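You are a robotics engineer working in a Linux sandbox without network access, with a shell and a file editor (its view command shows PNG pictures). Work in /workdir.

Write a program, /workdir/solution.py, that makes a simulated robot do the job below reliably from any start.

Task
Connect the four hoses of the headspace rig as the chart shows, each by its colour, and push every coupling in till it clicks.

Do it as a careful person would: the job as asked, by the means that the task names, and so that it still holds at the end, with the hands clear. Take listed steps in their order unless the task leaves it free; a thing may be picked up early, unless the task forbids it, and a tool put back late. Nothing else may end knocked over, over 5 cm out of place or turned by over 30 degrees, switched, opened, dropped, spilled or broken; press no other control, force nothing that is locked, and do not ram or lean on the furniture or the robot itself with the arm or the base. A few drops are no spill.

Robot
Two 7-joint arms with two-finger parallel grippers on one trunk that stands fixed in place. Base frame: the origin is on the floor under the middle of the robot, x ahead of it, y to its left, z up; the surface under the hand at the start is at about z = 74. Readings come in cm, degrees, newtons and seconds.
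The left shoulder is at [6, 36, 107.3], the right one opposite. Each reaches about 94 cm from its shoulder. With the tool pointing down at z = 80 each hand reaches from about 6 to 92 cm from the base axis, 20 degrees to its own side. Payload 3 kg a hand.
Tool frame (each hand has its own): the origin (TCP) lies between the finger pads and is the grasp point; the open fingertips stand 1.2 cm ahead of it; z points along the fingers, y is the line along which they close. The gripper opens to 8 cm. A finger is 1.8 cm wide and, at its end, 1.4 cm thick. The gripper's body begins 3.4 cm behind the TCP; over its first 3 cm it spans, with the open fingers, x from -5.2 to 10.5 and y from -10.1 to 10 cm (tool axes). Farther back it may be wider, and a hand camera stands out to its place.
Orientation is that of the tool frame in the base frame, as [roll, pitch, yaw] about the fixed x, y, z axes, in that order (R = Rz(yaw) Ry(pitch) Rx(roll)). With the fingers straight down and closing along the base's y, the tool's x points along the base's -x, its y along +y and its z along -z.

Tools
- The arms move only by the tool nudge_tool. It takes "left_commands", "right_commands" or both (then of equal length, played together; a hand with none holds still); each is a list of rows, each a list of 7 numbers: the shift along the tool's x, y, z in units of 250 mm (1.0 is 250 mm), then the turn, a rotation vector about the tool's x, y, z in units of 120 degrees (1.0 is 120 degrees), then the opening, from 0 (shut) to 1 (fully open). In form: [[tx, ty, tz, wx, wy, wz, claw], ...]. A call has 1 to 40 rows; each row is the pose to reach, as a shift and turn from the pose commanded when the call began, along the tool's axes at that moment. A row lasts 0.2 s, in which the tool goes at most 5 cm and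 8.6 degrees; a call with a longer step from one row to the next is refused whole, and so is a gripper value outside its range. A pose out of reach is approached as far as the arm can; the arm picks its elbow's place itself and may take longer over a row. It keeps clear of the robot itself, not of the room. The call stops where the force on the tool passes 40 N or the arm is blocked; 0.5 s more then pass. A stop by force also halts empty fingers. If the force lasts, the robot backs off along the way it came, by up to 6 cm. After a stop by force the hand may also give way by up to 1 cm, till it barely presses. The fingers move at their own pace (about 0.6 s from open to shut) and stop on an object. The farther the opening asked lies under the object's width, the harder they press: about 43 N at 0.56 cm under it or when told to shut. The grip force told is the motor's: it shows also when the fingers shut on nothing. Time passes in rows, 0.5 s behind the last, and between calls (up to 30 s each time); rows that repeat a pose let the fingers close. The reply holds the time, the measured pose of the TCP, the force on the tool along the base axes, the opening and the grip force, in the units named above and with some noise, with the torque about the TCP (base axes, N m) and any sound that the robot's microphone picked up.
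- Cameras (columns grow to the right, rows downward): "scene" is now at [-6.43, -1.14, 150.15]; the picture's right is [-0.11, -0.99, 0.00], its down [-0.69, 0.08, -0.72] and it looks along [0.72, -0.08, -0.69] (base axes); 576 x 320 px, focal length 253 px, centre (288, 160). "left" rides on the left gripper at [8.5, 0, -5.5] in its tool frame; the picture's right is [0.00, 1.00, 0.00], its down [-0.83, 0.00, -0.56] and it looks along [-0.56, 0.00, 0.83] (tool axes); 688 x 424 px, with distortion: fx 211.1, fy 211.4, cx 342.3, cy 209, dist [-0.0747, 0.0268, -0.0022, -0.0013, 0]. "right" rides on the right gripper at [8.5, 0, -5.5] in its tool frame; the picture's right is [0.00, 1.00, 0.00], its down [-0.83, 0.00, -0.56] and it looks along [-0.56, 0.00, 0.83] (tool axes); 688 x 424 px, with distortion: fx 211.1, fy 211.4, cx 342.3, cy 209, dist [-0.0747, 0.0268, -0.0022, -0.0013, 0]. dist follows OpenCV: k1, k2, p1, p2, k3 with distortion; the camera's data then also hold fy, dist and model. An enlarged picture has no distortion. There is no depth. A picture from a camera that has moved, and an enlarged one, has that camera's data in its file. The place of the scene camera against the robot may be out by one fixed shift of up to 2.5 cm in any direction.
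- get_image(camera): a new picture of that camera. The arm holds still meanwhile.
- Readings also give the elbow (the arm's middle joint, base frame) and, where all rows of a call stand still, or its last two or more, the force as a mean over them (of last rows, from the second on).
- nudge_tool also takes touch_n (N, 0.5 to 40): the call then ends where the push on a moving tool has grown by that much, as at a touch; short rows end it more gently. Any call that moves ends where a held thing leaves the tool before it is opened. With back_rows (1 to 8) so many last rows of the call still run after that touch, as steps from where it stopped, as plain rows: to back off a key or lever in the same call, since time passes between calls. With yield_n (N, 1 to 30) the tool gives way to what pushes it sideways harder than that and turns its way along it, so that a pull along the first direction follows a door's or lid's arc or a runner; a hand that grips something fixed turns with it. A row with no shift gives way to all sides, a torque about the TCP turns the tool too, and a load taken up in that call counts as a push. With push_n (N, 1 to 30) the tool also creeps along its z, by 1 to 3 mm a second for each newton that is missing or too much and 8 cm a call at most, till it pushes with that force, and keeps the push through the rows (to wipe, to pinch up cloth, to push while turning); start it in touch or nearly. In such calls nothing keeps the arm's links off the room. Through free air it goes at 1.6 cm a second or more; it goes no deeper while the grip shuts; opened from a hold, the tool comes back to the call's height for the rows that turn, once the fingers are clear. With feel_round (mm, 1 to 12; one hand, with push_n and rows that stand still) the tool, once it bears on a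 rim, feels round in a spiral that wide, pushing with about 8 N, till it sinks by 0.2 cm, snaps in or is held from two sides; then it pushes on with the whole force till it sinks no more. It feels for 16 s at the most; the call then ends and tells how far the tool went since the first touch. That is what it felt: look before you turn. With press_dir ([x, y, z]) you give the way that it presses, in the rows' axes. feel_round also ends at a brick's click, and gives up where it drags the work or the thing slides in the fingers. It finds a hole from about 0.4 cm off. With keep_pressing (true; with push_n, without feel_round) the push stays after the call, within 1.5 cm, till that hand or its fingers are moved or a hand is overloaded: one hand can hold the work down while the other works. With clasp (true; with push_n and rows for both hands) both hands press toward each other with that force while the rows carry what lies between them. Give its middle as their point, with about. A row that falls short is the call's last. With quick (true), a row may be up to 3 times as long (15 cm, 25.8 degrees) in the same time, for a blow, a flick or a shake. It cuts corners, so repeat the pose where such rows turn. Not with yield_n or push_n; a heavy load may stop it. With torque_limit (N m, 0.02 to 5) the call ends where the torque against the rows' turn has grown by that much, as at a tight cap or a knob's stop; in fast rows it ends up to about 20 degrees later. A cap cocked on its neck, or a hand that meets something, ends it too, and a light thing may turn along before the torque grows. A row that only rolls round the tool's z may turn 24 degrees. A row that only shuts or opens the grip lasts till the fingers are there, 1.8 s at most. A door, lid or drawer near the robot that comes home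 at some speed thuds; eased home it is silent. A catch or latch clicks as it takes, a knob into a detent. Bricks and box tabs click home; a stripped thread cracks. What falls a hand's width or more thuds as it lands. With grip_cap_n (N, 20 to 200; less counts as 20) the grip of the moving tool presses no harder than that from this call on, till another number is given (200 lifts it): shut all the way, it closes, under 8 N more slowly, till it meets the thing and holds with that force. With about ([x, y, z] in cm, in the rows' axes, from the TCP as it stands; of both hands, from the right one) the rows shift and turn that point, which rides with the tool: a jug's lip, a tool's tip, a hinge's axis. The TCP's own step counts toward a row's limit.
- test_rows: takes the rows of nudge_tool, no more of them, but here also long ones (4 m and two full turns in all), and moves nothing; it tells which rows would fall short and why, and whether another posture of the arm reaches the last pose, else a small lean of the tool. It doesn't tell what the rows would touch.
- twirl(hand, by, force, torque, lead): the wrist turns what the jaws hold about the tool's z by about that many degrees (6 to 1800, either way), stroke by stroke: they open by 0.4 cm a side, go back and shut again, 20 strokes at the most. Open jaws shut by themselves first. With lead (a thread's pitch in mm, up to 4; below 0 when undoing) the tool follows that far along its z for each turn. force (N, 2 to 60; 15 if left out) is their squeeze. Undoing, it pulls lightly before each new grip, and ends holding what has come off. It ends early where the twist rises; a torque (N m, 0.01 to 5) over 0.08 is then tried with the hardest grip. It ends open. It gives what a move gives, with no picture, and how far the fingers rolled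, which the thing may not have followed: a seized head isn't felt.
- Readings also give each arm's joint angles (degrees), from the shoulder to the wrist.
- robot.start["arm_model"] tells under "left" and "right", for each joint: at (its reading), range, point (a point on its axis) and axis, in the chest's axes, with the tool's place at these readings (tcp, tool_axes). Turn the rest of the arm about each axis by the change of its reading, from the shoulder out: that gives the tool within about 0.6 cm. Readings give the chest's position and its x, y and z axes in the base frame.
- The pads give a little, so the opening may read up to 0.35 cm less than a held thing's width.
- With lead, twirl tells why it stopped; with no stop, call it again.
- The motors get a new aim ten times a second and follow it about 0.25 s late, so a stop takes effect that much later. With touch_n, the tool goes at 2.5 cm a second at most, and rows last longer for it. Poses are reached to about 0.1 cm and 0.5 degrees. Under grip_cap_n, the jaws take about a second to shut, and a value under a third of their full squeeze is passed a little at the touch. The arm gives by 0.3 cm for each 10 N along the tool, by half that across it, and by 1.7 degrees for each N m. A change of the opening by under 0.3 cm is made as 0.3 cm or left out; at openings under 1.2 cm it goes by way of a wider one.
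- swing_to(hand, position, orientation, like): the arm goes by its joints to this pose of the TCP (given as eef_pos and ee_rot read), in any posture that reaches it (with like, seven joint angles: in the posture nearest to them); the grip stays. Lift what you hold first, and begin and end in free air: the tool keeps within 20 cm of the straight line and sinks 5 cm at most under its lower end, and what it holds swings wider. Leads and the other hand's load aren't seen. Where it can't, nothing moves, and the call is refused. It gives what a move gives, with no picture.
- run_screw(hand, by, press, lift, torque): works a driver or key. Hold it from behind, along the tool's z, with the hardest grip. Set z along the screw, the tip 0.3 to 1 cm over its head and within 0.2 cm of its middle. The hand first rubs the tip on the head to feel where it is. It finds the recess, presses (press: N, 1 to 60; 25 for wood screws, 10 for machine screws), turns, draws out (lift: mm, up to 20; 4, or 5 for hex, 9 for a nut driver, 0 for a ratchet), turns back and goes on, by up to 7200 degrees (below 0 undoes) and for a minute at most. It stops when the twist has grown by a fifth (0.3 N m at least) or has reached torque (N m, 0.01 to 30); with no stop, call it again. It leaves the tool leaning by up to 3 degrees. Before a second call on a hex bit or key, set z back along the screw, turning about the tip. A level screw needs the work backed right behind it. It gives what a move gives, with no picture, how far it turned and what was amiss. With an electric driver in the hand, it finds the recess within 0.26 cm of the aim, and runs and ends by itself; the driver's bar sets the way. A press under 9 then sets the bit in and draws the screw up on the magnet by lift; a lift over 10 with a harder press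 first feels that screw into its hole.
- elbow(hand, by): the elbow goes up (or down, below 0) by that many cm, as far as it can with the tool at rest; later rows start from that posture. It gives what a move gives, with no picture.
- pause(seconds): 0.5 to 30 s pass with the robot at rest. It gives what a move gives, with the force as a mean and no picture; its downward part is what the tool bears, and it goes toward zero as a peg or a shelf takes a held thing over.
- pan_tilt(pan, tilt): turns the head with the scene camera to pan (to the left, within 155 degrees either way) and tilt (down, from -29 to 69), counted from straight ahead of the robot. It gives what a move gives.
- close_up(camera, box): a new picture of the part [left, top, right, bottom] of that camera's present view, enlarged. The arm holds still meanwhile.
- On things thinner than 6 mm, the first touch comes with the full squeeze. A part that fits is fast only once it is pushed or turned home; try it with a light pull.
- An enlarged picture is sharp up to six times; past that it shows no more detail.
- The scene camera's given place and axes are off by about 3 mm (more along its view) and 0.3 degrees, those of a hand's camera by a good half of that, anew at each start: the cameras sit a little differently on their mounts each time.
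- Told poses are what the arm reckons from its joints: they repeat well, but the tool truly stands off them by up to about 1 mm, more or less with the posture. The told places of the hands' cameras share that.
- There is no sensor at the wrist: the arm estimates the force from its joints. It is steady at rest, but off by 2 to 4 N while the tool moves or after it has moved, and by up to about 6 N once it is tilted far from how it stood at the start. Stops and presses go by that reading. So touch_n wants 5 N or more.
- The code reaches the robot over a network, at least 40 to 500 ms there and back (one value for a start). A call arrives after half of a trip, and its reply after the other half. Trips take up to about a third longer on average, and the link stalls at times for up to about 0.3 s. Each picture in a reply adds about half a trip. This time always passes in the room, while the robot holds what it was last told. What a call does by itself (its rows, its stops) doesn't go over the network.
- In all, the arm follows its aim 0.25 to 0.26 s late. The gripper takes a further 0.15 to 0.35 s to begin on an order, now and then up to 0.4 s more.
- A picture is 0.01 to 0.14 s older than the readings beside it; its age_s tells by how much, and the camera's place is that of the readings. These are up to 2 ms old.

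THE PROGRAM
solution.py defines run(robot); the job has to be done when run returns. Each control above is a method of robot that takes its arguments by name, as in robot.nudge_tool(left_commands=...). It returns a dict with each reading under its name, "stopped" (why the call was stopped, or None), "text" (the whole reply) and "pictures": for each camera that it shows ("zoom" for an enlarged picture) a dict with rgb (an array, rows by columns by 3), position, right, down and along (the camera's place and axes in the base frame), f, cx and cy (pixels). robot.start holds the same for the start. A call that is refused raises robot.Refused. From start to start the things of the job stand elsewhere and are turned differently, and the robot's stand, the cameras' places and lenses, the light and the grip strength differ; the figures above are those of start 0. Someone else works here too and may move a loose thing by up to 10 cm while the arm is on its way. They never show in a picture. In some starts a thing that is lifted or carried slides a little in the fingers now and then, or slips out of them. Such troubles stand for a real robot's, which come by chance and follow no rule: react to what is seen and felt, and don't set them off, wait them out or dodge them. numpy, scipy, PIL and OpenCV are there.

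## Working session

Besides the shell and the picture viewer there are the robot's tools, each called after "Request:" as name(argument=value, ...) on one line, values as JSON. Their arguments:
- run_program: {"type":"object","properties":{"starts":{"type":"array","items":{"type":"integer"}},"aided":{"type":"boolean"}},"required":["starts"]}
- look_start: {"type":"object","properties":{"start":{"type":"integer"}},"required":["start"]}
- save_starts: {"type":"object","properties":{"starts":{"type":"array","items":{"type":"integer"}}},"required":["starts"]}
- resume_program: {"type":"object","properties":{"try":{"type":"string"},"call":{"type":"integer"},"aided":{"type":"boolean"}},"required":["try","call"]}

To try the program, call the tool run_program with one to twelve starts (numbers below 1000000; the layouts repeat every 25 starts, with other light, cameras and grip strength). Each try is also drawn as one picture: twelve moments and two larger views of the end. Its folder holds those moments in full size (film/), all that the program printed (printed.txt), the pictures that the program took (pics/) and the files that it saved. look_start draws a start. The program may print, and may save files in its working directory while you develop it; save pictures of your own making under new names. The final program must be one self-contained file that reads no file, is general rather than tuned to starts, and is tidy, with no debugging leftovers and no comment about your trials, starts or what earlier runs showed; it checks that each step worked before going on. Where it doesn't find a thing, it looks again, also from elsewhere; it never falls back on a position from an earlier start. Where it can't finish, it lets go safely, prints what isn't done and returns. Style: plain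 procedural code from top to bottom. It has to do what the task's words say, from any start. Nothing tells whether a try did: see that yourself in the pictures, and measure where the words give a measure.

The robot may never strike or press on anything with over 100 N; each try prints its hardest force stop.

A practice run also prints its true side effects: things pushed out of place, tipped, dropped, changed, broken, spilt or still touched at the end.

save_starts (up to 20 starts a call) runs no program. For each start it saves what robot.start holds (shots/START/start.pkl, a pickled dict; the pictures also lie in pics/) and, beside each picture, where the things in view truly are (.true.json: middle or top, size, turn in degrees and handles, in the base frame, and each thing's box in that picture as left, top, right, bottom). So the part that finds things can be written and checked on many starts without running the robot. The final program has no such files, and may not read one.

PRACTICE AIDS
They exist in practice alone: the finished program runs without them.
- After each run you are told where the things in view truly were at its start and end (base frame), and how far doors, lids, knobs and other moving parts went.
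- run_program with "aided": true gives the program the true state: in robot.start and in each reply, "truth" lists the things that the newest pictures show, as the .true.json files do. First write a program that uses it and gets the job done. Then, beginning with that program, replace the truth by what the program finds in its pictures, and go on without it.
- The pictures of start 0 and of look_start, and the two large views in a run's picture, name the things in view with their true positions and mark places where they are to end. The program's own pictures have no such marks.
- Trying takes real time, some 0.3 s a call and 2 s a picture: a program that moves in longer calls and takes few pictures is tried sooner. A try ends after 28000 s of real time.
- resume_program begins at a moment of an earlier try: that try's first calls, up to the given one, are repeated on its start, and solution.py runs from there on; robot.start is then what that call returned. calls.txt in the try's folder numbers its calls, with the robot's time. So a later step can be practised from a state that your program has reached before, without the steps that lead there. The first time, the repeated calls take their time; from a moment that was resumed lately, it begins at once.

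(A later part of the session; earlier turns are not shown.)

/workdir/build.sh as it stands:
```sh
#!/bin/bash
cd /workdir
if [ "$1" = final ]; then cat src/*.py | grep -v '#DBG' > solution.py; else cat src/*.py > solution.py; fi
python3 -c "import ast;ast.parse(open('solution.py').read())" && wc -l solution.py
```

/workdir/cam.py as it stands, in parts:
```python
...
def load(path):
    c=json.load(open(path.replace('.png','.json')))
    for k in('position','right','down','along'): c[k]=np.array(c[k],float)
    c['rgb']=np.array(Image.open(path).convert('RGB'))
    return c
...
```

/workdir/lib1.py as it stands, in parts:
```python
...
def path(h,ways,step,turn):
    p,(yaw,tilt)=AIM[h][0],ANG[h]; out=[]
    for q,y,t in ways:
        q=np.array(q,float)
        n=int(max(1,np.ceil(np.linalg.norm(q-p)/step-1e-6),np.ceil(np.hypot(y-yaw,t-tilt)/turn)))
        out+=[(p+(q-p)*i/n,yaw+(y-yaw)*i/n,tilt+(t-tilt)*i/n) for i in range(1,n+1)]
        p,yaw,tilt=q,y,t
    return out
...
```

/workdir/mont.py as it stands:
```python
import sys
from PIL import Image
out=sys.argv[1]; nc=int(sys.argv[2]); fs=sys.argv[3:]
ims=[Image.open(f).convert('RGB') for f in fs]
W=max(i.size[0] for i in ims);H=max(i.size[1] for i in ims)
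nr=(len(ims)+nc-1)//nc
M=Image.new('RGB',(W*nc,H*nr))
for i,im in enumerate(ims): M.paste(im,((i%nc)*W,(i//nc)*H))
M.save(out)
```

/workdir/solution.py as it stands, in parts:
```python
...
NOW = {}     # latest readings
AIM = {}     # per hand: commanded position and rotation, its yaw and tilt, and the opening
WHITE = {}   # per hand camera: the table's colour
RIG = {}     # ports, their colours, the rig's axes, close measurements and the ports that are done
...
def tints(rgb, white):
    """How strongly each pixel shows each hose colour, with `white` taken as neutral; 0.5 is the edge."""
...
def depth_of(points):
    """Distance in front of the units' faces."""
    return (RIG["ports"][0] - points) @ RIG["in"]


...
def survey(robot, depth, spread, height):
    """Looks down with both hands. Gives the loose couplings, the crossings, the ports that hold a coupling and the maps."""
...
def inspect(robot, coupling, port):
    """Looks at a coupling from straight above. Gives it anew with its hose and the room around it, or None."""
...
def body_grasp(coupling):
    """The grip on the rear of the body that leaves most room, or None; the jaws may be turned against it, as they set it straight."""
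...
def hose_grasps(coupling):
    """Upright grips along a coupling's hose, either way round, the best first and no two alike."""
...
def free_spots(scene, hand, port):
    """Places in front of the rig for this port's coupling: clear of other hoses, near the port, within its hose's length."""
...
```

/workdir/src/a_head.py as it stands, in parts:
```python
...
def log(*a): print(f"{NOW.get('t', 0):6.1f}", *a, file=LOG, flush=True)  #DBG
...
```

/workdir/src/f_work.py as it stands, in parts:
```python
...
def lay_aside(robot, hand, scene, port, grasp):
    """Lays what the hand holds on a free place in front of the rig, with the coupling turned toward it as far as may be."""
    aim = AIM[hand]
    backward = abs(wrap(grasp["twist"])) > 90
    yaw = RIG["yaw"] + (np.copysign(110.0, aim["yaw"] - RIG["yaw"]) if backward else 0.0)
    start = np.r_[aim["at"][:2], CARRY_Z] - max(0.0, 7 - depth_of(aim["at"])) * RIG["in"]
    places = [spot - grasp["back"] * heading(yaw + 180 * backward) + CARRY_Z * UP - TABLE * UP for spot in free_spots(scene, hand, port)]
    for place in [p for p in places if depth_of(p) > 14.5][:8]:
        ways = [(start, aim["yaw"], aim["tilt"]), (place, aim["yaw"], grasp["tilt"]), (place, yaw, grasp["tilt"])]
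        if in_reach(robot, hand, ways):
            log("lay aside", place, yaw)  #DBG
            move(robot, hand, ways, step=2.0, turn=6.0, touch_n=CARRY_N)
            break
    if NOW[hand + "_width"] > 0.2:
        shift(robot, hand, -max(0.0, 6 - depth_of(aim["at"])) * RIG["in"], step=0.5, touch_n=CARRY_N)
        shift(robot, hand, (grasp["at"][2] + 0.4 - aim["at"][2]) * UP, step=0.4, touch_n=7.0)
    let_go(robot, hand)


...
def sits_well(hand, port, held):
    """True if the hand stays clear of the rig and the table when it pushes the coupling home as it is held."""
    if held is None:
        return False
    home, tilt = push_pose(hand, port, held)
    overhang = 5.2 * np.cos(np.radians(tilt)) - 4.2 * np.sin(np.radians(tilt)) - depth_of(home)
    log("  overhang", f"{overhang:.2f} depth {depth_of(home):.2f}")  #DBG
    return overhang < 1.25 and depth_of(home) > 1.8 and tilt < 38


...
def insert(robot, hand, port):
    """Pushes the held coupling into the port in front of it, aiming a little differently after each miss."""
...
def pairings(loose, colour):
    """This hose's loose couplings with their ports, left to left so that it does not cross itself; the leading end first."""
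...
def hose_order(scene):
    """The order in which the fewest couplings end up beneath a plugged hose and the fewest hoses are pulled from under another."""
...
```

```bash
cd /workdir && python3 - <<'EOF'
s=open('/workdir/src/f_work.py').read()
s=s.replace('''    return overhang < 1.25 and depth_of(home) > 1.8 and tilt < 38''','''    return overhang < 1.25 + min(0.25 * RIG["failures"][port], 0.75) and depth_of(home) > 1.5 and tilt < 38''')
s=s.replace('''    for place in [p for p in places if depth_of(p) > 14.5][:8]:''','''    for place in [p for p in places if depth_of(p) > 14.5 and NOW[hand + "_width"] > 0.15][:8]:''')
s=s.replace('''    if NOW[hand + "_width"] > 0.2:''','''    if NOW[hand + "_width"] > 0.15:''')
open('/workdir/src/f_work.py','w').write(s)
EOF
./build.sh
cat > t5.py <<'EOF'
import sys,pickle,glob,os,time
os.chdir('/workdir/tmp'); sys.path.insert(0,'/workdir')
import solution as S, numpy as np, cv2
R='/workdir/runs/008_start1/'
ys=[25.13,19.6,9.8,-1.94,-7.54,-19.14,-28.84,-34.43]
S.RIG.update(ports=np.array([[75.8,y,78.27] for y in ys]),**{'in':np.array([1.,0,0])},side=np.array([0,1.,0]),yaw=0.0,close={},done=set(),failures=[0]*8,colours=['blue','green','blue','green','yellow','red','yellow','red'])
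S.WHITE.update(left=np.array([147,177,168.5]),right=np.array([135.,167,157]))
S.NOW['t']=0
for h in S.HANDS: S.AIM[h]={'parked':False}
S.hover=lambda *a:None; S.use_hand=lambda *a:None; S.dump=lambda *a:None
Q=[]
def pic(robot,hand,*a):
    p=Q.pop(0); p['tints']=S.tints(p['rgb'],S.WHITE[hand]); return p
S.picture=pic; S.zoom_on=pic
for t,ti,done in(('0014.8','0020.8',[]),('0180.1','0185.5',[0,2,5]),('0336.5','0341.3',[0,2,5,7,6,4])):
    S.RIG['done']=set(done); S.NOW['t']=float(t)
    for h in S.HANDS: Q+=pickle.load(open(R+f'd{t}_survey_{h}.pkl','rb'))
    t0=time.time(); sc=S.survey(None,25,19,34); print(time.time()-t0)
    Q+=pickle.load(open(glob.glob(R+f'd{ti}_inspect*')[0],'rb'))
    c,p=[pair for colour in S.hose_order(sc) for pair in S.pairings(sc["loose"], colour)][0]
    t0=time.time(); c=S.inspect(None,c,p); print(S.body_grasp(c)); print(S.hose_grasps(c)[:2]); print(S.free_spots(sc,'left',p)[:3],time.time()-t0)
print(open('log.txt').read())
EOF
python3 t5.py && python3 mont.py tmp/m.png 2 tmp/map0014.8_s.jpg tmp/map0180.1_s.jpg tmp/map0336.5_s.jpg tmp/map0336.5_i.jpg
```

```text
1157 solution.py
0.936896562576294
{'at': array([64.18, -6.74, 75.6 ]), 'yaw': np.float64(-31.588777058585038), 'tilt': 22.0, 'opening': np.float64(3.0), 'twist': 0, 'hand': 5.315625190734863, 'fingers': 6.172185897827148, 'score': np.float64(6.6), 'back': np.float64(1.05), 'along': np.float64(-31.588777058585038)}
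[{'at': array([61.67, -5.2 , 75.3 ]), 'yaw': np.float64(-31.588777058585038), 'tilt': 0.0, 'opening': np.float64(2.4), 'twist': 0, 'hand': 6.637499809265137, 'fingers': 6.6201171875, 'score': 1.4400000000000004, 'back': 4.0, 'along': np.float64(-31.588777058585038)}, {'at': array([59.57, -3.84, 75.3 ]), 'yaw': np.float64(-31.588777058585038), 'tilt': 0.0, 'opening': np.float64(2.4), 'twist': 0, 'hand': 8.734375, 'fingers': 6.5181450843811035, 'score': 0.8400000000000003, 'back': 6.5, 'along': np.float64(-31.588777058585038)}]
[array([61.8 , 12.83, 74.  ]), array([55.8 , 15.33, 74.  ]), array([52.8 ,  5.33, 74.  ])] 0.22093605995178223
0.8465592861175537
{'at': array([ 67.48, -36.73,  75.6 ]), 'yaw': np.float64(-31.35461185643649), 'tilt': 22.0, 'opening': np.float64(3.0), 'twist': 0, 'hand': 2.0656251907348633, 'fingers': 9.0, 'score': np.float64(6.6), 'back': np.float64(1.05), 'along': np.float64(-31.35461185643649)}
[{'at': array([ 64.96, -35.2 ,  75.3 ]), 'yaw': np.float64(-31.35461185643649), 'tilt': 0.0, 'opening': np.float64(2.4), 'twist': 0, 'hand': 3.3874998092651367, 'fingers': 9.0, 'score': 1.4400000000000004, 'back': 4.0, 'along': np.float64(-31.35461185643649)}, {'at': array([ 62.82, -33.89,  75.3 ]), 'yaw': np.float64(-31.35461185643649), 'tilt': 0.0, 'opening': np.float64(2.4), 'twist': 0, 'hand': 5.524999618530273, 'fingers': 6.753498077392578, 'score': 0.8400000000000003, 'back': 6.5, 'along': np.float64(-31.35461185643649)}]
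[array([ 61.8 , -12.17,  74.  ]), array([ 58.8 , -12.17,  74.  ]), array([61.8 , -9.67, 74.  ])] 0.3088853359222412
0.3074803352355957
{'at': array([65.04, 22.29, 75.6 ]), 'yaw': np.float64(-11.425777090257213), 'tilt': 22.0, 'opening': np.float64(3.0), 'twist': 0, 'hand': 3.188197612762451, 'fingers': -0.3502756357192993, 'score': np.float64(2.098346185684204), 'back': np.float64(1.05), 'along': np.float64(-11.425777090257213)}
[{'at': array([55.75, 23.98, 75.3 ]), 'yaw': np.float64(-14.925777090257213), 'tilt': 0.0, 'opening': np.float64(2.4), 'twist': 0, 'hand': 9.0, 'fingers': 0.4778149724006653, 'score': -0.11999999999999966, 'back': 10.5, 'along': np.float64(-14.925777090257213)}, {'at': array([53.37, 24.74, 75.3 ]), 'yaw': np.float64(-18.425777090257213), 'tilt': 0.0, 'opening': np.float64(2.4), 'twist': 0, 'hand': 9.0, 'fingers': 3.001694679260254, 'score': -0.7199999999999998, 'back': 13.0, 'along': np.float64(-18.425777090257213)}]
[array([61.8 , -2.17, 74.  ]), array([61.8 ,  0.33, 74.  ]), array([58.8 , -2.17, 74.  ])] 0.22342467308044434
  14.8   seats left [0. 0. 0. 0. 0. 0. 0. 0.]
  14.8   seats right [0. 0. 0. 0. 0. 0. 0. 0.]
  14.8 survey r(64,-29,23)1.0/1.0 b(60,-16,-29)0.9/1.0 r(68,-38,22)1.0/1.0 g(66,22,-11)0.9/1.0 b(65,-7,-27)1.0/1.0 y(65,4,-39)1.0/1.0 g(68,32,-9)0.9/1.0 y(70,13,-28)0.8/1.0 under [] seated set()
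  14.8 inspect blue [ 65.08  -7.29  74.76 -31.59  -0.94] 1.00 1.00 []
 180.1   seats left [0.96 0.   0.85 0.   0.   1.   0.   0.  ]
 180.1   seats right [1.   0.   0.96 0.   0.   1.   0.   0.  ]
 180.1 survey g(66,22,-10)0.9/1.0 y(65,4,-29)0.9/1.0 g(68,32,-12)0.9/1.0 r(68,-37,-31)0.9/1.0 y(70,13,-28)0.8/1.0 under ['yb'] seated {0, 2, 5}
 180.1 inspect red [ 68.37 -37.28  74.76 -31.35  -0.4 ] 1.00 1.00 []
 336.5   seats left [0.96 0.   0.85 0.   0.96 1.   1.   1.  ]
 336.5   seats right [1.   0.   0.96 0.   1.   1.   1.   1.  ]
 336.5 survey g(66,22,-15)0.9/1.0 g(68,32,-10)0.9/1.0 under ['ry'] seated {0, 2, 4, 5, 6, 7}
 336.5 inspect green [ 66.07  22.08  74.76 -11.43  -0.81] 0.98 1.00 []
```

View /workdir/tmp/m.png

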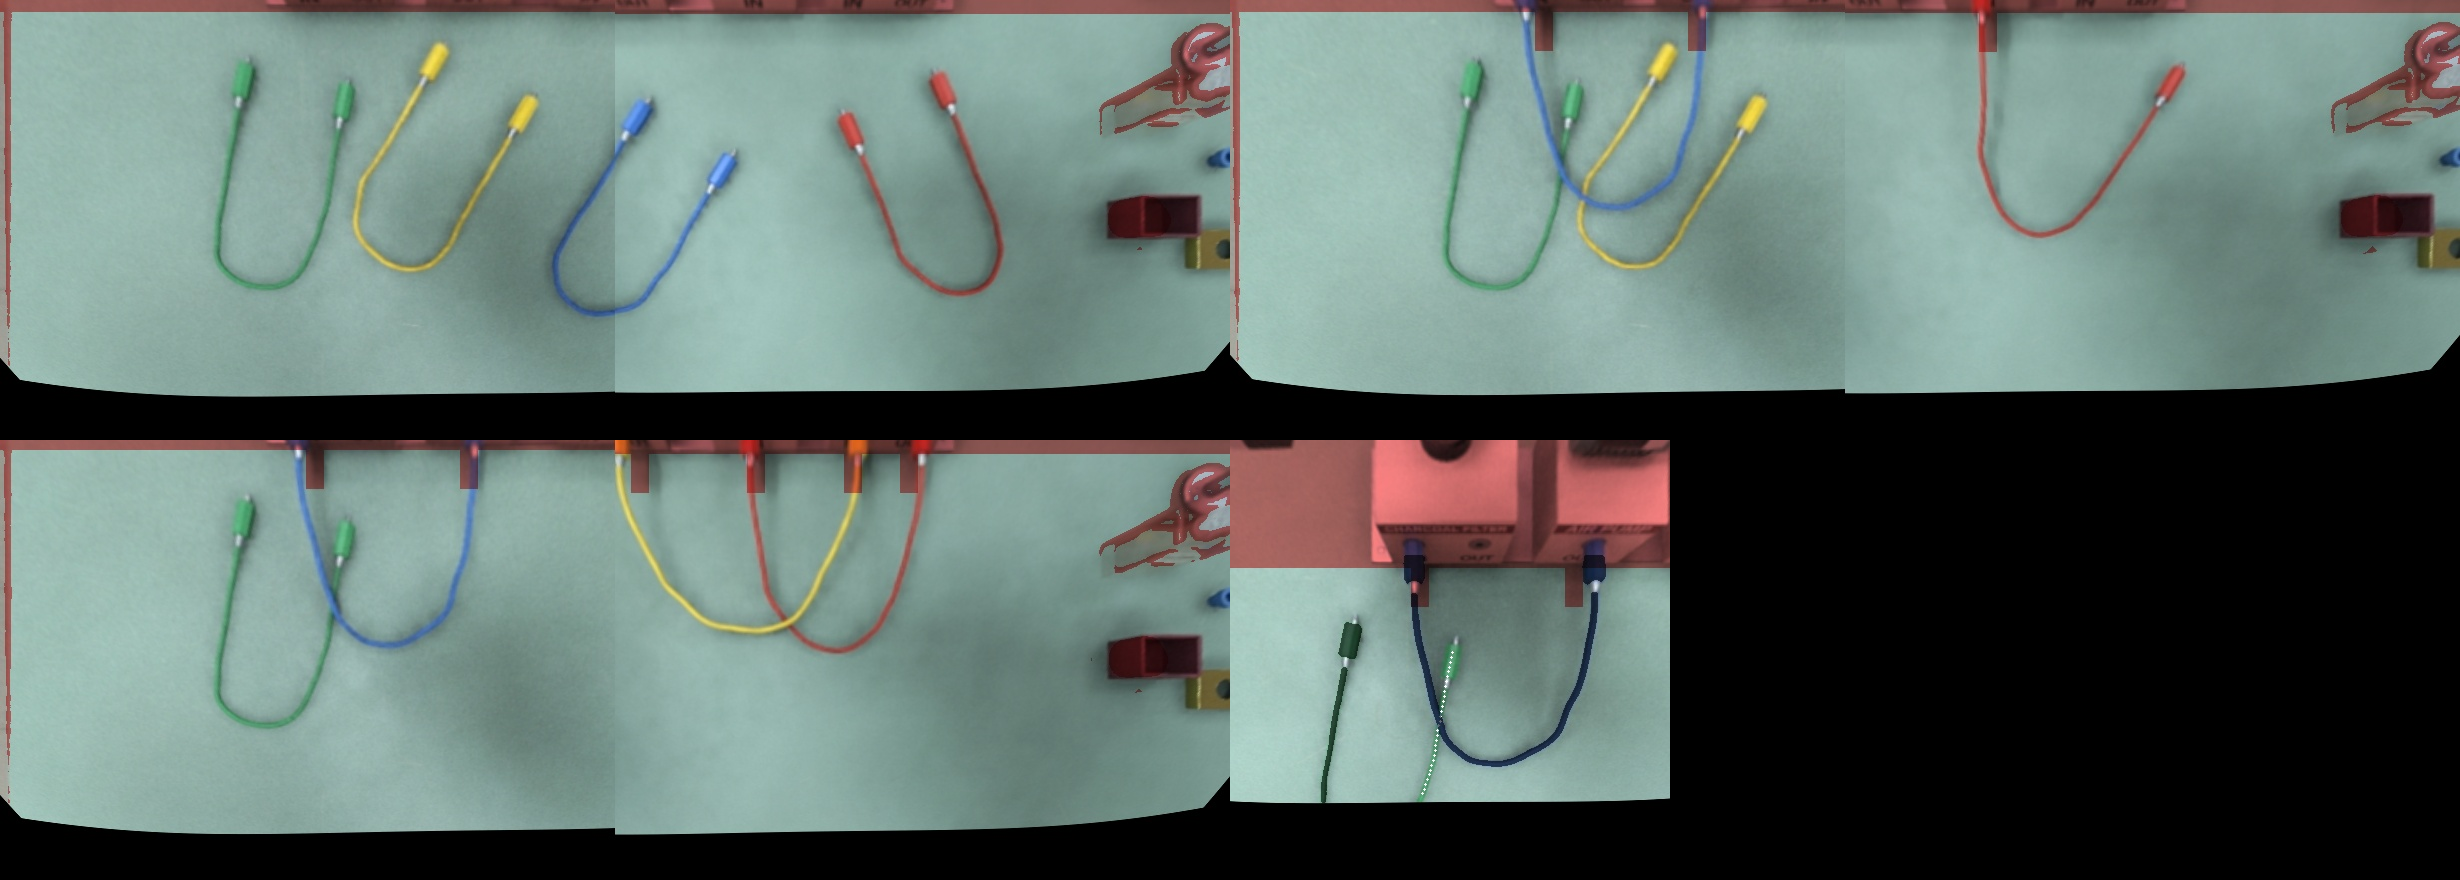

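Request:
run_program(starts=[0,2,3,12], aided=true)

```text
start 0: the program ran to its end; ended at 405 s after 274 calls; force stops 0; side effects: none; picture: runs/010_start0/film.png
truly, at the start (base frame, cm): blue hose middle [53.9, -17.5, 74.4]; blue hose coupling middle [65.3, -11.7, 74.7], turned -86.0 degrees; blue hose coupling middle [66.0, -21.7, 74.7], turned -86.0 degrees; green hose middle [53.9, 13.4, 74.5]; green hose coupling middle [66.6, 14.7, 74.7], turned -107.0 degrees; green hose coupling middle [63.9, 5.0, 74.7], turned -109.0 degrees; yellow hose middle [58.3, 8.1, 74.4]; yellow hose coupling middle [71.2, 8.6, 74.7], turned -111.0 degrees; yellow hose coupling middle [67.6, -0.7, 74.7], turned -111.0 degrees; red hose middle [57.2, -40.6, 74.4]; red hose coupling middle [67.1, -32.3, 74.7], turned -73.0 degrees; red hose coupling middle [70.1, -41.8, 74.7], turned -73.0 degrees; square flacon middle [65.0, -56.5, 78.5], turned -90.0 degrees
truly, at the end (base frame, cm): blue hose middle [62.9, 17.6, 76.1]; blue hose coupling middle [74.4, 25.2, 78.1], turned -89.0 degrees; blue hose coupling middle [74.4, 10.0, 78.1], turned -91.0 degrees; green hose middle [63.6, 8.9, 76.2]; green hose coupling middle [74.3, 19.6, 78.2], turned -89.0 degrees; green hose coupling middle [74.4, -1.7, 78.2], turned -90.0 degrees; yellow hose middle [63.6, -17.8, 76.1]; yellow hose coupling middle [74.2, -7.3, 78.2], turned -90.0 degrees; yellow hose coupling middle [74.3, -28.7, 78.2], turned -91.0 degrees; red hose middle [62.9, -26.6, 76.2]; red hose coupling middle [74.4, -19.0, 78.2], turned -90.0 degrees; red hose coupling middle [74.3, -34.3, 78.2], turned -90.0 degrees; leather sleeve middle [55.0, -57.5, 75.8], turned -90.0 degrees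; gold shoulder plate middle [52.0, -65.5, 74.6], turned -90.0 degrees; square flacon middle [65.0, -56.5, 78.5], turned -90.0 degrees; blue neck insert middle [61.0, -65.5, 74.7], turned -90.0 degrees
All four hoses are connected; every coupling clicked in and bore a light pull.
failures [0, 0, 0, 0, 0, 0, 0, 0]

start 2: the program ran to its end; ended at 658 s after 362 calls; force stops 0; side effects: none; picture: runs/010_start2/film.png
truly, at the start (base frame, cm): blue hose middle [52.7, -17.9, 74.4]; blue hose coupling middle [65.5, -19.3, 74.7], turned -119.0 degrees; blue hose coupling middle [60.6, -28.1, 74.7], turned -119.0 degrees; green hose middle [58.3, 14.5, 74.4]; green hose coupling middle [71.0, 16.1, 74.7], turned -105.0 degrees; green hose coupling middle [68.3, 6.5, 74.7], turned -105.0 degrees; yellow hose middle [52.2, -1.0, 74.4]; yellow hose coupling middle [65.0, -1.9, 74.7], turned -117.0 degrees; yellow hose coupling middle [60.5, -10.8, 74.7], turned -117.0 degrees; red hose middle [46.2, -32.8, 74.4]; red hose coupling middle [58.9, -34.7, 74.7], turned -121.0 degrees; red hose coupling middle [53.7, -43.2, 74.7], turned -121.0 degrees
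truly, at the end (base frame, cm): blue hose middle [62.9, 7.8, 76.2]; blue hose coupling middle [74.4, 15.3, 78.1], turned -89.0 degrees; blue hose coupling middle [74.4, 0.0, 78.2], turned -91.0 degrees; green hose middle [64.3, -1.0, 77.3]; green hose coupling middle [74.4, -11.7, 78.1], turned -91.0 degrees; green hose coupling middle [74.3, 9.6, 78.2], turned -88.0 degrees; yellow hose middle [63.5, -27.8, 76.5]; yellow hose coupling middle [74.3, -17.3, 78.2], turned -91.0 degrees; yellow hose coupling middle [74.3, -38.6, 78.2], turned -91.0 degrees; red hose middle [62.9, -36.5, 76.2]; red hose coupling middle [74.4, -29.0, 78.2], turned -90.0 degrees; red hose coupling middle [74.4, -44.3, 78.2], turned -91.0 degrees; leather sleeve middle [55.0, -67.5, 75.8], turned -90.0 degrees; square flacon middle [65.0, -66.5, 78.5], turned -90.0 degrees; gold shoulder plate middle [52.0, -75.5, 74.6], turned -90.0 degrees; blue neck insert middle [61.0, -75.5, 74.7], turned -90.0 degrees
All four hoses are connected; every coupling clicked in and bore a light pull.
failures [0, 0, 0, 3, 0, 0, 0, 0]

start 3: the program ran to its end; ended at 475 s after 280 calls; force stops 0; side effects: none; picture: runs/010_start3/film.png
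truly, at the start (base frame, cm): blue hose middle [54.1, -4.2, 74.4]; blue hose coupling middle [66.9, -6.3, 74.7], turned -122.0 degrees; blue hose coupling middle [61.7, -14.3, 74.7], turned -120.0 degrees; green hose middle [52.1, 16.0, 74.4]; green hose coupling middle [62.2, 23.9, 74.7], turned -75.0 degrees; green hose coupling middle [64.8, 14.3, 74.7], turned -75.0 degrees; yellow hose middle [54.3, 2.5, 74.6]; yellow hose coupling middle [64.4, 9.9, 74.7], turned -75.0 degrees; yellow hose coupling middle [66.6, 3.1, 74.8], turned -66.0 degrees; red hose middle [58.5, -31.9, 74.4]; red hose coupling middle [70.0, -26.2, 74.7], turned -86.0 degrees; red hose coupling middle [70.7, -36.2, 74.7], turned -86.0 degrees
truly, at the end (base frame, cm): blue hose middle [63.0, 17.6, 76.1]; blue hose coupling middle [74.4, 25.3, 78.2], turned -89.0 degrees; blue hose coupling middle [74.4, 10.0, 78.1], turned -90.0 degrees; green hose middle [63.5, 9.1, 76.0]; green hose coupling middle [74.4, 19.7, 78.2], turned -89.0 degrees; green hose coupling middle [74.3, -1.6, 78.1], turned -93.0 degrees; yellow hose middle [63.5, -17.9, 76.4]; yellow hose coupling middle [74.4, -7.3, 78.2], turned -89.0 degrees; yellow hose coupling middle [74.4, -28.7, 78.2], turned -91.0 degrees; red hose middle [62.9, -26.6, 76.1]; red hose coupling middle [74.4, -19.0, 78.2], turned -89.0 degrees; red hose coupling middle [74.4, -34.3, 78.2], turned -90.0 degrees; leather sleeve middle [55.0, -57.5, 75.8], turned -90.0 degrees; gold shoulder plate middle [52.0, -65.5, 74.6], turned -90.0 degrees; square flacon middle [65.0, -56.5, 78.5], turned -90.0 degrees; blue neck insert middle [61.0, -65.5, 74.7], turned -90.0 degrees
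All four hoses are connected; every coupling clicked in and bore a light pull.
failures [0, 0, 0, 0, 0, 0, 0, 0]

start 12: the program ran to its end; ended at 454 s after 275 calls; force stops 0; side effects: none; picture: runs/010_start12/film.png
truly, at the start (base frame, cm): blue hose middle [54.6, -6.0, 74.5]; blue hose coupling middle [68.3, -5.0, 74.7], turned -106.0 degrees; blue hose coupling middle [63.2, -15.1, 74.8], turned -111.0 degrees; green hose middle [51.0, 5.1, 74.5]; green hose coupling middle [63.8, 5.2, 74.7], turned -113.0 degrees; green hose coupling middle [60.1, -4.3, 74.8], turned -115.0 degrees; yellow hose middle [52.2, -6.5, 74.7]; yellow hose coupling middle [63.3, -0.1, 74.9], turned -79.0 degrees; yellow hose coupling middle [64.3, -8.7, 74.7], turned -78.0 degrees; red hose middle [54.8, -42.6, 74.4]; red hose coupling middle [63.3, -32.9, 74.7], turned -64.0 degrees; red hose coupling middle [67.7, -41.9, 74.7], turned -64.0 degrees
truly, at the end (base frame, cm): blue hose middle [62.9, 7.5, 76.1]; blue hose coupling middle [74.3, 15.2, 78.1], turned -88.0 degrees; blue hose coupling middle [74.4, 0.0, 78.2], turned -90.0 degrees; green hose middle [63.6, -1.1, 76.2]; green hose coupling middle [74.4, 9.7, 78.2], turned -90.0 degrees; green hose coupling middle [74.4, -11.7, 78.2], turned -90.0 degrees; yellow hose middle [63.6, -28.1, 76.2]; yellow hose coupling middle [74.3, -17.3, 78.1], turned -91.0 degrees; yellow hose coupling middle [74.3, -38.7, 78.2], turned -91.0 degrees; red hose middle [62.9, -36.6, 76.1]; red hose coupling middle [74.4, -29.0, 78.2], turned -90.0 degrees; red hose coupling middle [74.4, -44.3, 78.2], turned -91.0 degrees; leather sleeve middle [55.0, -67.5, 75.8], turned -90.0 degrees; square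 flacon middle [65.0, -66.5, 78.5], turned -90.0 degrees; gold shoulder plate middle [52.0, -75.5, 74.6], turned -90.0 degrees; blue neck insert middle [61.0, -75.5, 74.7], turned -90.0 degrees
All four hoses are connected; every coupling clicked in and bore a light pull.
failures [0, 0, 0, 0, 0, 0, 0, 0]
```

```bash
cd /workdir; ls runs; du -sh runs
```

```text
002_start1
003_start0
004_start0
005_start0
006_start0
007_start0
007_start12
007_start2
007_start28
007_start32
007_start5
007_start6
007_start9
008_start1
009_start1
010_start0
010_start12
010_start2
010_start3
810M	runs
```

```bash
cd /workdir; cat > brief.sh <<'EOF'
#!/bin/bash
# one line per attempt
for d in "$@"; do echo "== $d"; python3 - $d <<'PY'
import sys,re
out=[];cur=''
for l in open(sys.argv[1]+'/log.txt'):
    t=l[:6].strip(); b=l[6:].strip()
    if b.startswith('survey'):
        if cur: print(cur)
        cur=t+' '
    elif b.startswith('grasp port'):
        m=re.search(r"port (\d) (.*)",b); g=eval(m.group(2))
        cur+=f"p{m.group(1)}["+(f"y{g['yaw']:.0f} tw{g['twist']} f{g['fingers']} h{g['hand']}" if g else 'none')+"] "
    elif b.startswith('hand'): cur+=b[5:6]+('' if 'True' in b else '(indirect)')+' '
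    elif b.startswith('above'): cur+='ab'+b[-4:]+' '
    elif b.startswith('grip'): cur+='w'+b.split()[1]+' '
    elif b.startswith('held'):
        v=[float(x) for x in re.search(r'\[(.*?)\]',b).group(1).split()]; cur+=f"H({v[0]:.1f},{v[2]:.1f},{v[4]:.0f}|{b.split(']')[1].split()[0]}) "; mx=0
    elif b.startswith('overhang'): cur+='o'+b.split()[1]+' '
    elif b.startswith('push'):
        v=[float(x) for x in re.search(r'\[(.*?)\]',b).group(1).split()]; mx=max(mx,-v[0]); click='True' in b
    elif b.startswith('pull'): cur+=f"F{mx:.0f}{'c' if click else '-'} pull{b.split()[1]} "
    elif b.startswith('STOP'): cur+='STOP:'+('touch' if 'changed by as much' in b else b[10:70])+' '
    elif b.startswith('draw out'):
        if float(b.split()[-1])>0: cur+='draw'+b.split()[-1]+' '
    elif b.startswith(('SHORT','lay aside','hose grasp','hanging','inspect: none','DONE')): cur+=b.split()[0]+('-'+b.split()[1] if b.startswith(('hose','insp')) else '')+' '
    elif 'heard' in b and 'snap' not in b: cur+=b+' '
print(cur)
PY
done
EOF
chmod +x brief.sh; ./brief.sh runs/010_start*
```

```text
== runs/010_start0
14.8 SHORT p0[y8 tw0 f6.2 h8.2] l ab0.86 w1.4 H(1.4,-1.0,1|0.73) o0.50 F18c pull0.02 DONE 
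74.0 p2[y-56 tw0 f-0.3 h4.3] l ab0.86 STOP:touch w1.4 H(1.1,-1.2,-1|0.73) o0.52 F19c pull0.02 DONE 
119.0 p6[y-26 tw0 f2.5 h1.6] r ab0.84 w1.39 H(1.2,-0.8,1|0.79) o0.76 F24c pull0.01 DONE 
174.7 p4[y55 tw0 f5.7 h2.6] r ab0.84 w1.4 H(1.1,-0.9,1|0.73) o0.95 F13c pull0.01 DONE 
219.4 p1[y17 tw0 f1.1 h3.1] l ab0.84 w1.4 H(1.2,-1.0,1|0.74) o0.63 F18c pull-0.02 DONE 
260.2 p3[y-52 tw20 f-0.2 h1.5] r ab0.81 w1.42 H(0.9,-0.7,-7|0.63) o0.12 F22c pull-0.00 DONE 
308.4 p5[y18 tw0 f2.1 h3.2] r ab0.84 w1.4 H(1.2,-0.9,1|0.79) o0.70 F26c pull0.00 DONE 
356.9 p7[y-17 tw20 f9.0 h0.7] r ab0.86 w1.4 H(1.2,-0.9,1|0.78) o0.79 F23c pull0.01 DONE 
399.1 
== runs/010_start12
18.1 p0[y-15 tw0 f0.5 h5.2] l ab0.84 w1.39 H(1.1,-1.0,1|0.77) o0.60 F23c pull-0.03 DONE 
71.9 p2[y-58 tw0 f1.0 h2.8] r ab0.86 w1.4 H(1.2,-0.9,-0|0.73) o0.48 F24c pull0.01 DONE 
127.3 p5[y26 tw0 f6.1 h8.3] r ab0.86 w1.39 H(1.4,-1.0,1|0.77) o0.41 F25c pull0.01 DONE 
177.3 p7[y-20 tw0 f9.0 h2.3] r ab0.86 w1.39 H(1.1,-1.0,1|0.76) o0.70 F27c pull-0.07 DONE 
224.8 p6[y-24 tw0 f4.9 h3.3] r ab0.86 w1.4 H(1.2,-1.0,1|0.81) o0.60 F25c pull0.01 DONE 
287.3 p4[y108 tw0 f-0.3 h5.1] r ab0.73 STOP:touch w1.39 H(1.3,-1.2,0|0.69) o0.49 F22c pull-0.07 DONE 
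343.8 p3[y52 tw20 f0.0 h1.3] r ab0.88 w1.4 H(1.3,-0.9,-4|0.72) o-0.05 F23c pull0.01 DONE 
398.6 p1[y47 tw0 f1.8 h0.6] l ab0.84 w1.39 H(1.3,-0.9,1|0.70) o0.34 F22c pull-0.02 DONE 
447.1 
== runs/010_start2
19.8 p0[y-29 tw0 f5.3 h5.8] r ab0.84 w1.39 H(1.0,-0.9,1|0.73) o0.45 F24c pull-0.00 DONE 
89.0 p2[y-101 tw-30 f-0.2 h5.8] r ab0.77 w1.42 H(0.6,-0.7,-6|0.64) o0.18 F24c pull0.01 DONE 
150.4 p5[y-32 tw0 f6.3 h9.0] r ab0.84 w1.39 H(1.0,-0.8,1|0.79) o0.87 F22c pull0.01 DONE 
203.1 p7[y-72 tw0 f9.0 h9.0] r ab0.86 w1.41 H(0.9,-0.8,1|0.78) o1.07 F22c pull0.01 DONE 
258.9 p6[y-26 tw0 f4.9 h5.4] r ab0.84 w1.39 H(1.1,-0.8,1|0.77) o0.77 F18c pull0.01 DONE 
321.2 p4[y62 tw0 f9.0 h3.1] r ab0.86 w1.39 H(1.1,-0.9,1|0.78) o0.71 F24c pull-0.01 DONE 
374.7 p1[y-15 tw0 f3.5 h1.3] l ab0.84 w1.39 H(1.2,-0.9,1|0.68) o0.60 F23c pull0.01 DONE 
423.8 p3[none] hose-grasp w0.38 draw2.5 lay ['heard: thud'] 
474.8 p3[y-106 tw0 f0.3 h1.2] r ab0.83 w1.46 H(1.9,-0.3,1|0.50) o-0.19 F27- pull0.26 H(1.4,-0.8,-17|0.45) o-1.77 lay 
549.2 p3[none] hose-grasp w0.0 
588.2 p3[y-57 tw20 f0.5 h0.6] r ab0.67 w1.42 H(1.8,-0.3,1|0.56) o-0.08 F23- pull0.28 H(1.1,-0.7,-16|0.52) o-1.39 F22c pull-0.00 DONE 
650.3 
== runs/010_start3
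19.2 p5[y6 tw0 f6.2 h3.3] r ab0.86 w1.4 H(1.2,-0.9,1|0.77) o0.95 SHORT SHORT SHORT SHORT F34c pull-0.12 DONE 
73.2 p7[y-19 tw0 f9.0 h1.6] r ab0.86 w1.4 H(1.1,-1.0,1|0.78) o0.83 F20c pull-0.03 DONE 
122.9 p6[y24 tw0 f3.2 h4.8] r ab0.86 w1.4 H(1.3,-0.9,-0|0.81) o0.57 F22c pull-0.01 DONE 
187.2 p4[y58 tw-10 f0.4 h4.7] r ab0.86 w1.4 H(1.5,-0.8,-3|0.76) o0.18 F21c pull-0.03 DONE 
241.0 p3[y16 tw0 f6.4 h8.2] l ab0.84 w1.4 H(0.9,-0.7,1|0.72) o0.60 F18c pull0.01 DONE 
294.8 p1[y67 tw0 f9.0 h3.6] l ab0.86 w1.4 H(0.8,-0.7,1|0.74) o0.97 F32c pull0.01 DONE 
349.0 SHORT p0[y-41 tw-10 f0.4 h0.9] l ab0.86 w1.4 draw2.5 H(1.2,-0.7,1|0.72) o0.66 F22c pull-0.05 DONE 
413.2 p2[y-59 tw0 f-0.4 h5.1] l ab0.84 w1.4 H(1.0,-0.9,0|0.75) o0.76 F19c pull0.02 DONE 
466.4 
```

```bash
cd /workdir; awk '$1>423 && $1<660' runs/010_start2/log.txt | grep -v seats | cut -c1-190; echo; awk '$1>40 && $1<68' runs/010_start3/log.txt | cut -c1-170;  awk '$1>325 && $1<345' runs/010_start3/log.txt | cut -c1-170
```

```text
 423.8 survey g(71,16,-25)0.6/1.0 under ['gb', 'ry'] seated {0, 1, 2, 4, 5, 6, 7}
 423.8 order ['g3'] [0, 0, 0, 0, 0, 0, 0, 0]
 429.7 inspect green [ 71.32  16.22  74.75 -10.37   0.12] 0.73 1.00 [([71.1, 16.2, 74.7], -18.0, 90), ([74.3, 9.7, 78.2], -1.0, 89)]
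 429.7 grasp port 3 None
 429.7 hose grasp left {'at': [65.6, 17.9, 75.3], 'yaw': -17.4, 'tilt': 0.0, 'opening': 2.4, 'twist': 0, 'hand': 1.4, 'fingers': 0.6, 'score': 1.0, 'back': 6.0, 'along': -17.4}
 439.4 grip 0.38 [65.61 17.89 75.32] [ 2.5 -1.8  0.9]
 439.4 draw out 2.5
 442.3 lay aside [ 55.92 -11.78  82.5 ] -0.6915379543572737
 472.0 ['heard: thud']
 474.8 survey g(60,0,-111)1.0/1.0 under ['bg', 'ry'] seated {0, 1, 2, 4, 5, 6, 7}
 474.8 order ['g3'] [0, 0, 0, 1, 0, 0, 0, 0]
 482.6 inspect green [  59.92    0.25   74.76 -106.32    0.09] 0.94 1.00 [([60.1, 0.4, 75.1], 243.0, 78), ([74.3, 9.7, 78.2], 1.0, 90)]
 482.6 grasp port 3 {'at': [60.1, 1.0, 75.6], 'yaw': -106.3, 'tilt': 22.0, 'opening': 3.0, 'twist': 0, 'hand': 1.2, 'fingers': 0.3, 'score': 5.9, 'back': 0.8, 'along': -106.3}
 488.4 port right 3 [ 75.88 -11.77  78.22] [ 75.93 -11.77  78.21]
 488.4 hand right True
 493.7 above [  59.86    0.     74.64 -111.49   -4.48] 0.83
 499.9 grip 1.46 [60.15  1.07 75.6 ] [-0.9  0.9  2.4]
 499.9 draw out 0.0
 512.5 held [ 1.9  -0.11 -0.34  0.    0.94] 0.50 w 1.41 tcp [ 70.28 -11.54  78.98]
 512.5   overhang -0.19 depth 3.53
 516.3   push -0.50 -0.49 [-0.1 -0.4 -0.5] [-0.49  0.01 -0.06] False
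 517.5   push -0.15 -0.16 [-0.3 -0.8 -0.4] [-0.16  0.01 -0.07] False
 518.7   push 0.20 0.24 [ 0.   0.1 -0.6] [ 0.24 -0.   -0.07] False
 519.9   push 0.55 0.42 [-7.8 -1.2  0.7] [ 0.42 -0.03 -0.04] False
 521.1   push 0.90 0.43 [-17.7  -1.8   2.7] [ 0.43 -0.03 -0.03] False
 522.3   push 1.25 0.43 [-27.2  -2.5   4.5] [ 0.43 -0.02 -0.03] False
 523.7   pull 0.26 [ 1.9  0.9 -0.1]
 525.8 held [  1.38  -0.07  -0.77   0.   -16.88] 0.45 w 1.42 tcp [ 69.43 -11.57  78.5 ]
 525.8   overhang -1.77 depth 3.18
 525.8 lay aside [ 61.12 -11.84  82.5 ] -0.6915379543572737
 549.2 survey g(66,-3,-77)0.8/0.6 under ['bg', 'ry'] seated {0, 1, 2, 4, 5, 6, 7}
 549.2 order ['g3'] [0, 0, 0, 2, 0, 0, 0, 0]
 558.4 inspect green [ 65.14  -3.29  74.75 -69.7   -0.15] 0.94 1.00 [([65.3, -3.1, 75.3], -78.0, 71), ([74.3, 9.6, 78.2], 2.0, 91)]
 558.4 grasp port 3 None
 563.0 hose grasp left {'at': [61.1, 8.9, 75.3], 'yaw': 124.3, 'tilt': 0.0, 'opening': 2.4, 'twist': 180, 'hand': 0.8, 'fingers': 0.4, 'score': -1.9, 'back': 13.0, 'along': -55.7}
 575.2 grip 0.0 [61.08  8.93 75.29] [-0.9 -1.6  2.2]
 588.2 survey g(66,-3,-77)0.8/0.6 under ['bg', 'ry'] seated {0, 1, 2, 4, 5, 6, 7}
 588.2 order ['g3'] [0, 0, 0, 3, 0, 0, 0, 0]
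 596.2 inspect green [ 65.12  -3.28  74.75 -77.3   -0.22] 0.94 1.00 [([65.3, -3.1, 75.3], -78.0, 71), ([74.3, 9.6, 78.2], 2.0, 91)]
 596.2 grasp port 3 {'at': [64.7, -2.1, 75.6], 'yaw': -57.3, 'tilt': 22.0, 'opening': 3.8, 'twist': 20, 'hand': 0.6, 'fingers': 0.5, 'score': 5.5, 'back': 1.3, 'along': -77.3}
 596.2 hand right True
 601.2 above [ 65.42  -3.22  74.75 -77.59  -0.92] 0.67
 608.3 grip 1.42 [65.07 -1.94 75.63] [0.2 1.1 3. ]
 608.3 draw out 0.0
 618.4 held [ 1.75 -0.06 -0.31  0.    0.56] 0.56 w 1.41 tcp [ 70.28 -11.65  78.94]
 618.4   overhang -0.08 depth 3.39
 621.9   push -0.50 -0.50 [ 0.  -1.2 -1.5] [-0.5   0.06 -0.04] False
 623.1   push -0.15 -0.18 [-4.3 -0.3 -0.4] [-0.18  0.06 -0.03] False
 624.3   push 0.20 -0.18 [-14.2  -0.9   1.9] [-0.18  0.06 -0.02] False
 625.5   push 0.55 -0.17 [-23.3  -3.2   4.2] [-0.17  0.09 -0.01] False
 626.9   pull 0.28 [ 1.1  0.  -0.6]
 628.9 held [  1.14  -0.05  -0.65   0.   -15.94] 0.52 w 1.41 tcp [ 69.58 -11.57  78.54]
 628.9   overhang -1.39 depth 2.91
 632.8   push -0.50 -0.65 [-4.2  0.3 -1.7] [-0.65  0.03 -0.12] False
 634.0   push -0.15 -0.50 [-10.3  -0.3  -1.1] [-0.5   0.02 -0.13] False
 635.2   push 0.20 -0.36 [-17.8  -1.1   0.2] [-0.36  0.03 -0.13] False
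 636.3   push 0.55 -0.18 [-21.7  -3.3   1.3] [-0.18  0.05 -0.11] False
 637.5 ['heard: snap']
 637.5   push 0.75 0.10 [-21.   -1.7   1.1] [ 0.11  0.07 -0.1 ] True
 638.9   pull -0.00 [ 7.5  1.5 -1.6]
 643.8 DONE 3
 650.3 survey  under ['gb', 'ry'] seated {0, 1, 2, 3, 4, 5, 6, 7}

  40.8 grip 1.4 [ 69.17 -26.4   75.59] [-0.2  0.2  0. ]
  40.8 draw out 0.0
  49.1 held [ 1.2  -0.1  -0.93  0.    1.12] 0.77 w 1.4 tcp [ 70.19 -19.23  79.07]
  49.1   overhang 0.95 depth 2.41
  53.3   push -0.50 -0.72 [-6.  -0.7 -0.1] [-0.72  0.01  0.04] False
  54.5   push -0.15 -0.60 [-13.   -1.    1.2] [-0.6   0.03  0.05] False
  55.7   push 0.20 -0.45 [-19.5  -0.6   2.9] [-0.45  0.02  0.07] False
  56.9   push 0.55 -0.39 [-30.1  -3.1   6. ] [-0.39  0.02  0.04] False
  57.9 SHORT right [ 73.09 -18.99  79.14] [ 74.13 -19.04  79.18] [ 0.28  0.97 -0.06] 
  57.9   push 0.65 -0.39 [-31.5  -1.6   4.5] [-0.39  0.06 -0.04] False
  58.9 SHORT right [ 73.11 -18.99  79.13] [ 74.23 -19.06  79.23] [ 0.28  1.07 -0.06] 
  58.9   push 0.75 -0.37 [-34.3  -1.6   5.4] [-0.37  0.07 -0.1 ] False
  60.0 SHORT right [ 73.11 -19.    79.14] [ 74.33 -19.08  79.3 ] [ 0.28  1.17 -0.06] 
  60.0   push 0.85 -0.37 [-33.7  -1.3   3.6] [-0.37  0.08 -0.16] False
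  60.9 ['heard: snap']
  60.9 SHORT right [ 73.37 -18.99  79.13] [ 74.43 -19.09  79.33] [ 0.28  1.17 -0.06] 
  60.9   push 0.95 -0.11 [-29.1  -2.4   1.8] [-0.11  0.1  -0.2 ] True
  62.5   pull -0.12 [12.5  0.9 -7.3]
  67.5 DONE 5
 325.8 held [ 0.85  0.09 -0.74  0.    1.12] 0.74 w 1.4 tcp [69.99 19.53 79.08]
 325.8   overhang 0.97 depth 2.39
 330.0   push -0.50 -0.73 [-8.6  1.9  0.3] [-0.73 -0.03  0.01] False
 331.2   push -0.15 -0.60 [-16.8   1.1   2.3] [-0.6  -0.03  0.02] False
 332.4   push 0.20 -0.44 [-21.2   1.    3.2] [-0.44 -0.02  0.01] False
 333.6   push 0.40 -0.40 [-26.5   1.4   4.9] [-0.4  -0.03 -0.01] False
 334.8   push 0.60 -0.39 [-31.8   1.9   4.4] [-0.39 -0.05 -0.06] False
 335.8   push 0.70 -0.24 [-29.9   2.3   4.3] [-0.24 -0.07 -0.13] False
 336.9 ['heard: snap']
 336.9   push 0.80 -0.01 [-24.7   0.5   1.4] [-0.01 -0.08 -0.18] True
 338.2   pull 0.01 [ 4.1 -0.6 -2.8]
 342.9 DONE 1
```

```bash
cd /workdir; R=runs/010_start2; ls $R/map* | tail -12; python3 mont.py tmp/m2.png 4 $(ls $R/map*_i.jpg | tail -4); python3 showheld.py $(ls $R/d*held* | tail -4) $(ls $R/d*held* | sed -n 2p) $(ls runs/010_start0/d*held* | sed -n 6p) $(ls runs/010_start3/d*held* | sed -n '1p;6p'); python3 -c "
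from PIL import Image
a=Image.open('tmp/m2.png');b=Image.open('tmp/m.png');M=Image.new('RGB',(1760,780));M.paste(a,(0,0));M.paste(b,(0,440));M.save('tmp/m.png')"
```

```text
runs/010_start2/map0330.3_i.jpg
runs/010_start2/map0374.7_s.jpg
runs/010_start2/map0381.9_i.jpg
runs/010_start2/map0423.8_s.jpg
runs/010_start2/map0429.7_i.jpg
runs/010_start2/map0474.8_s.jpg
runs/010_start2/map0482.6_i.jpg
runs/010_start2/map0549.2_s.jpg
runs/010_start2/map0558.4_i.jpg
runs/010_start2/map0588.2_s.jpg
runs/010_start2/map0596.2_i.jpg
runs/010_start2/map0650.3_s.jpg
d0512.5_held_right.pkl [ 1.9  -0.11 -0.34  0.    0.94] 0.5 nose z -0.29 0.18s
d0525.8_held_right.pkl [  1.38  -0.07  -0.77   0.   -16.88] 0.45 nose z -1.52 0.16s
d0618.4_held_right.pkl [ 1.75 -0.06 -0.31  0.    0.56] 0.56 nose z -0.28 0.16s
d0628.9_held_right.pkl [  1.14  -0.05  -0.65   0.   -15.94] 0.52 nose z -1.36 0.14s
d0128.0_held_right.pkl [ 0.59 -0.03 -0.7   0.   -5.62] 0.64 nose z -0.96 0.16s
d0289.1_held_right.pkl [ 0.94 -0.07 -0.74  0.   -7.12] 0.63 nose z -1.06 0.16s
d0049.1_held_right.pkl [ 1.2  -0.1  -0.93  0.    1.12] 0.77 nose z -0.88 0.17s
d0325.8_held_left.pkl [ 0.85  0.09 -0.74  0.    1.12] 0.74 nose z -0.69 0.17s
```

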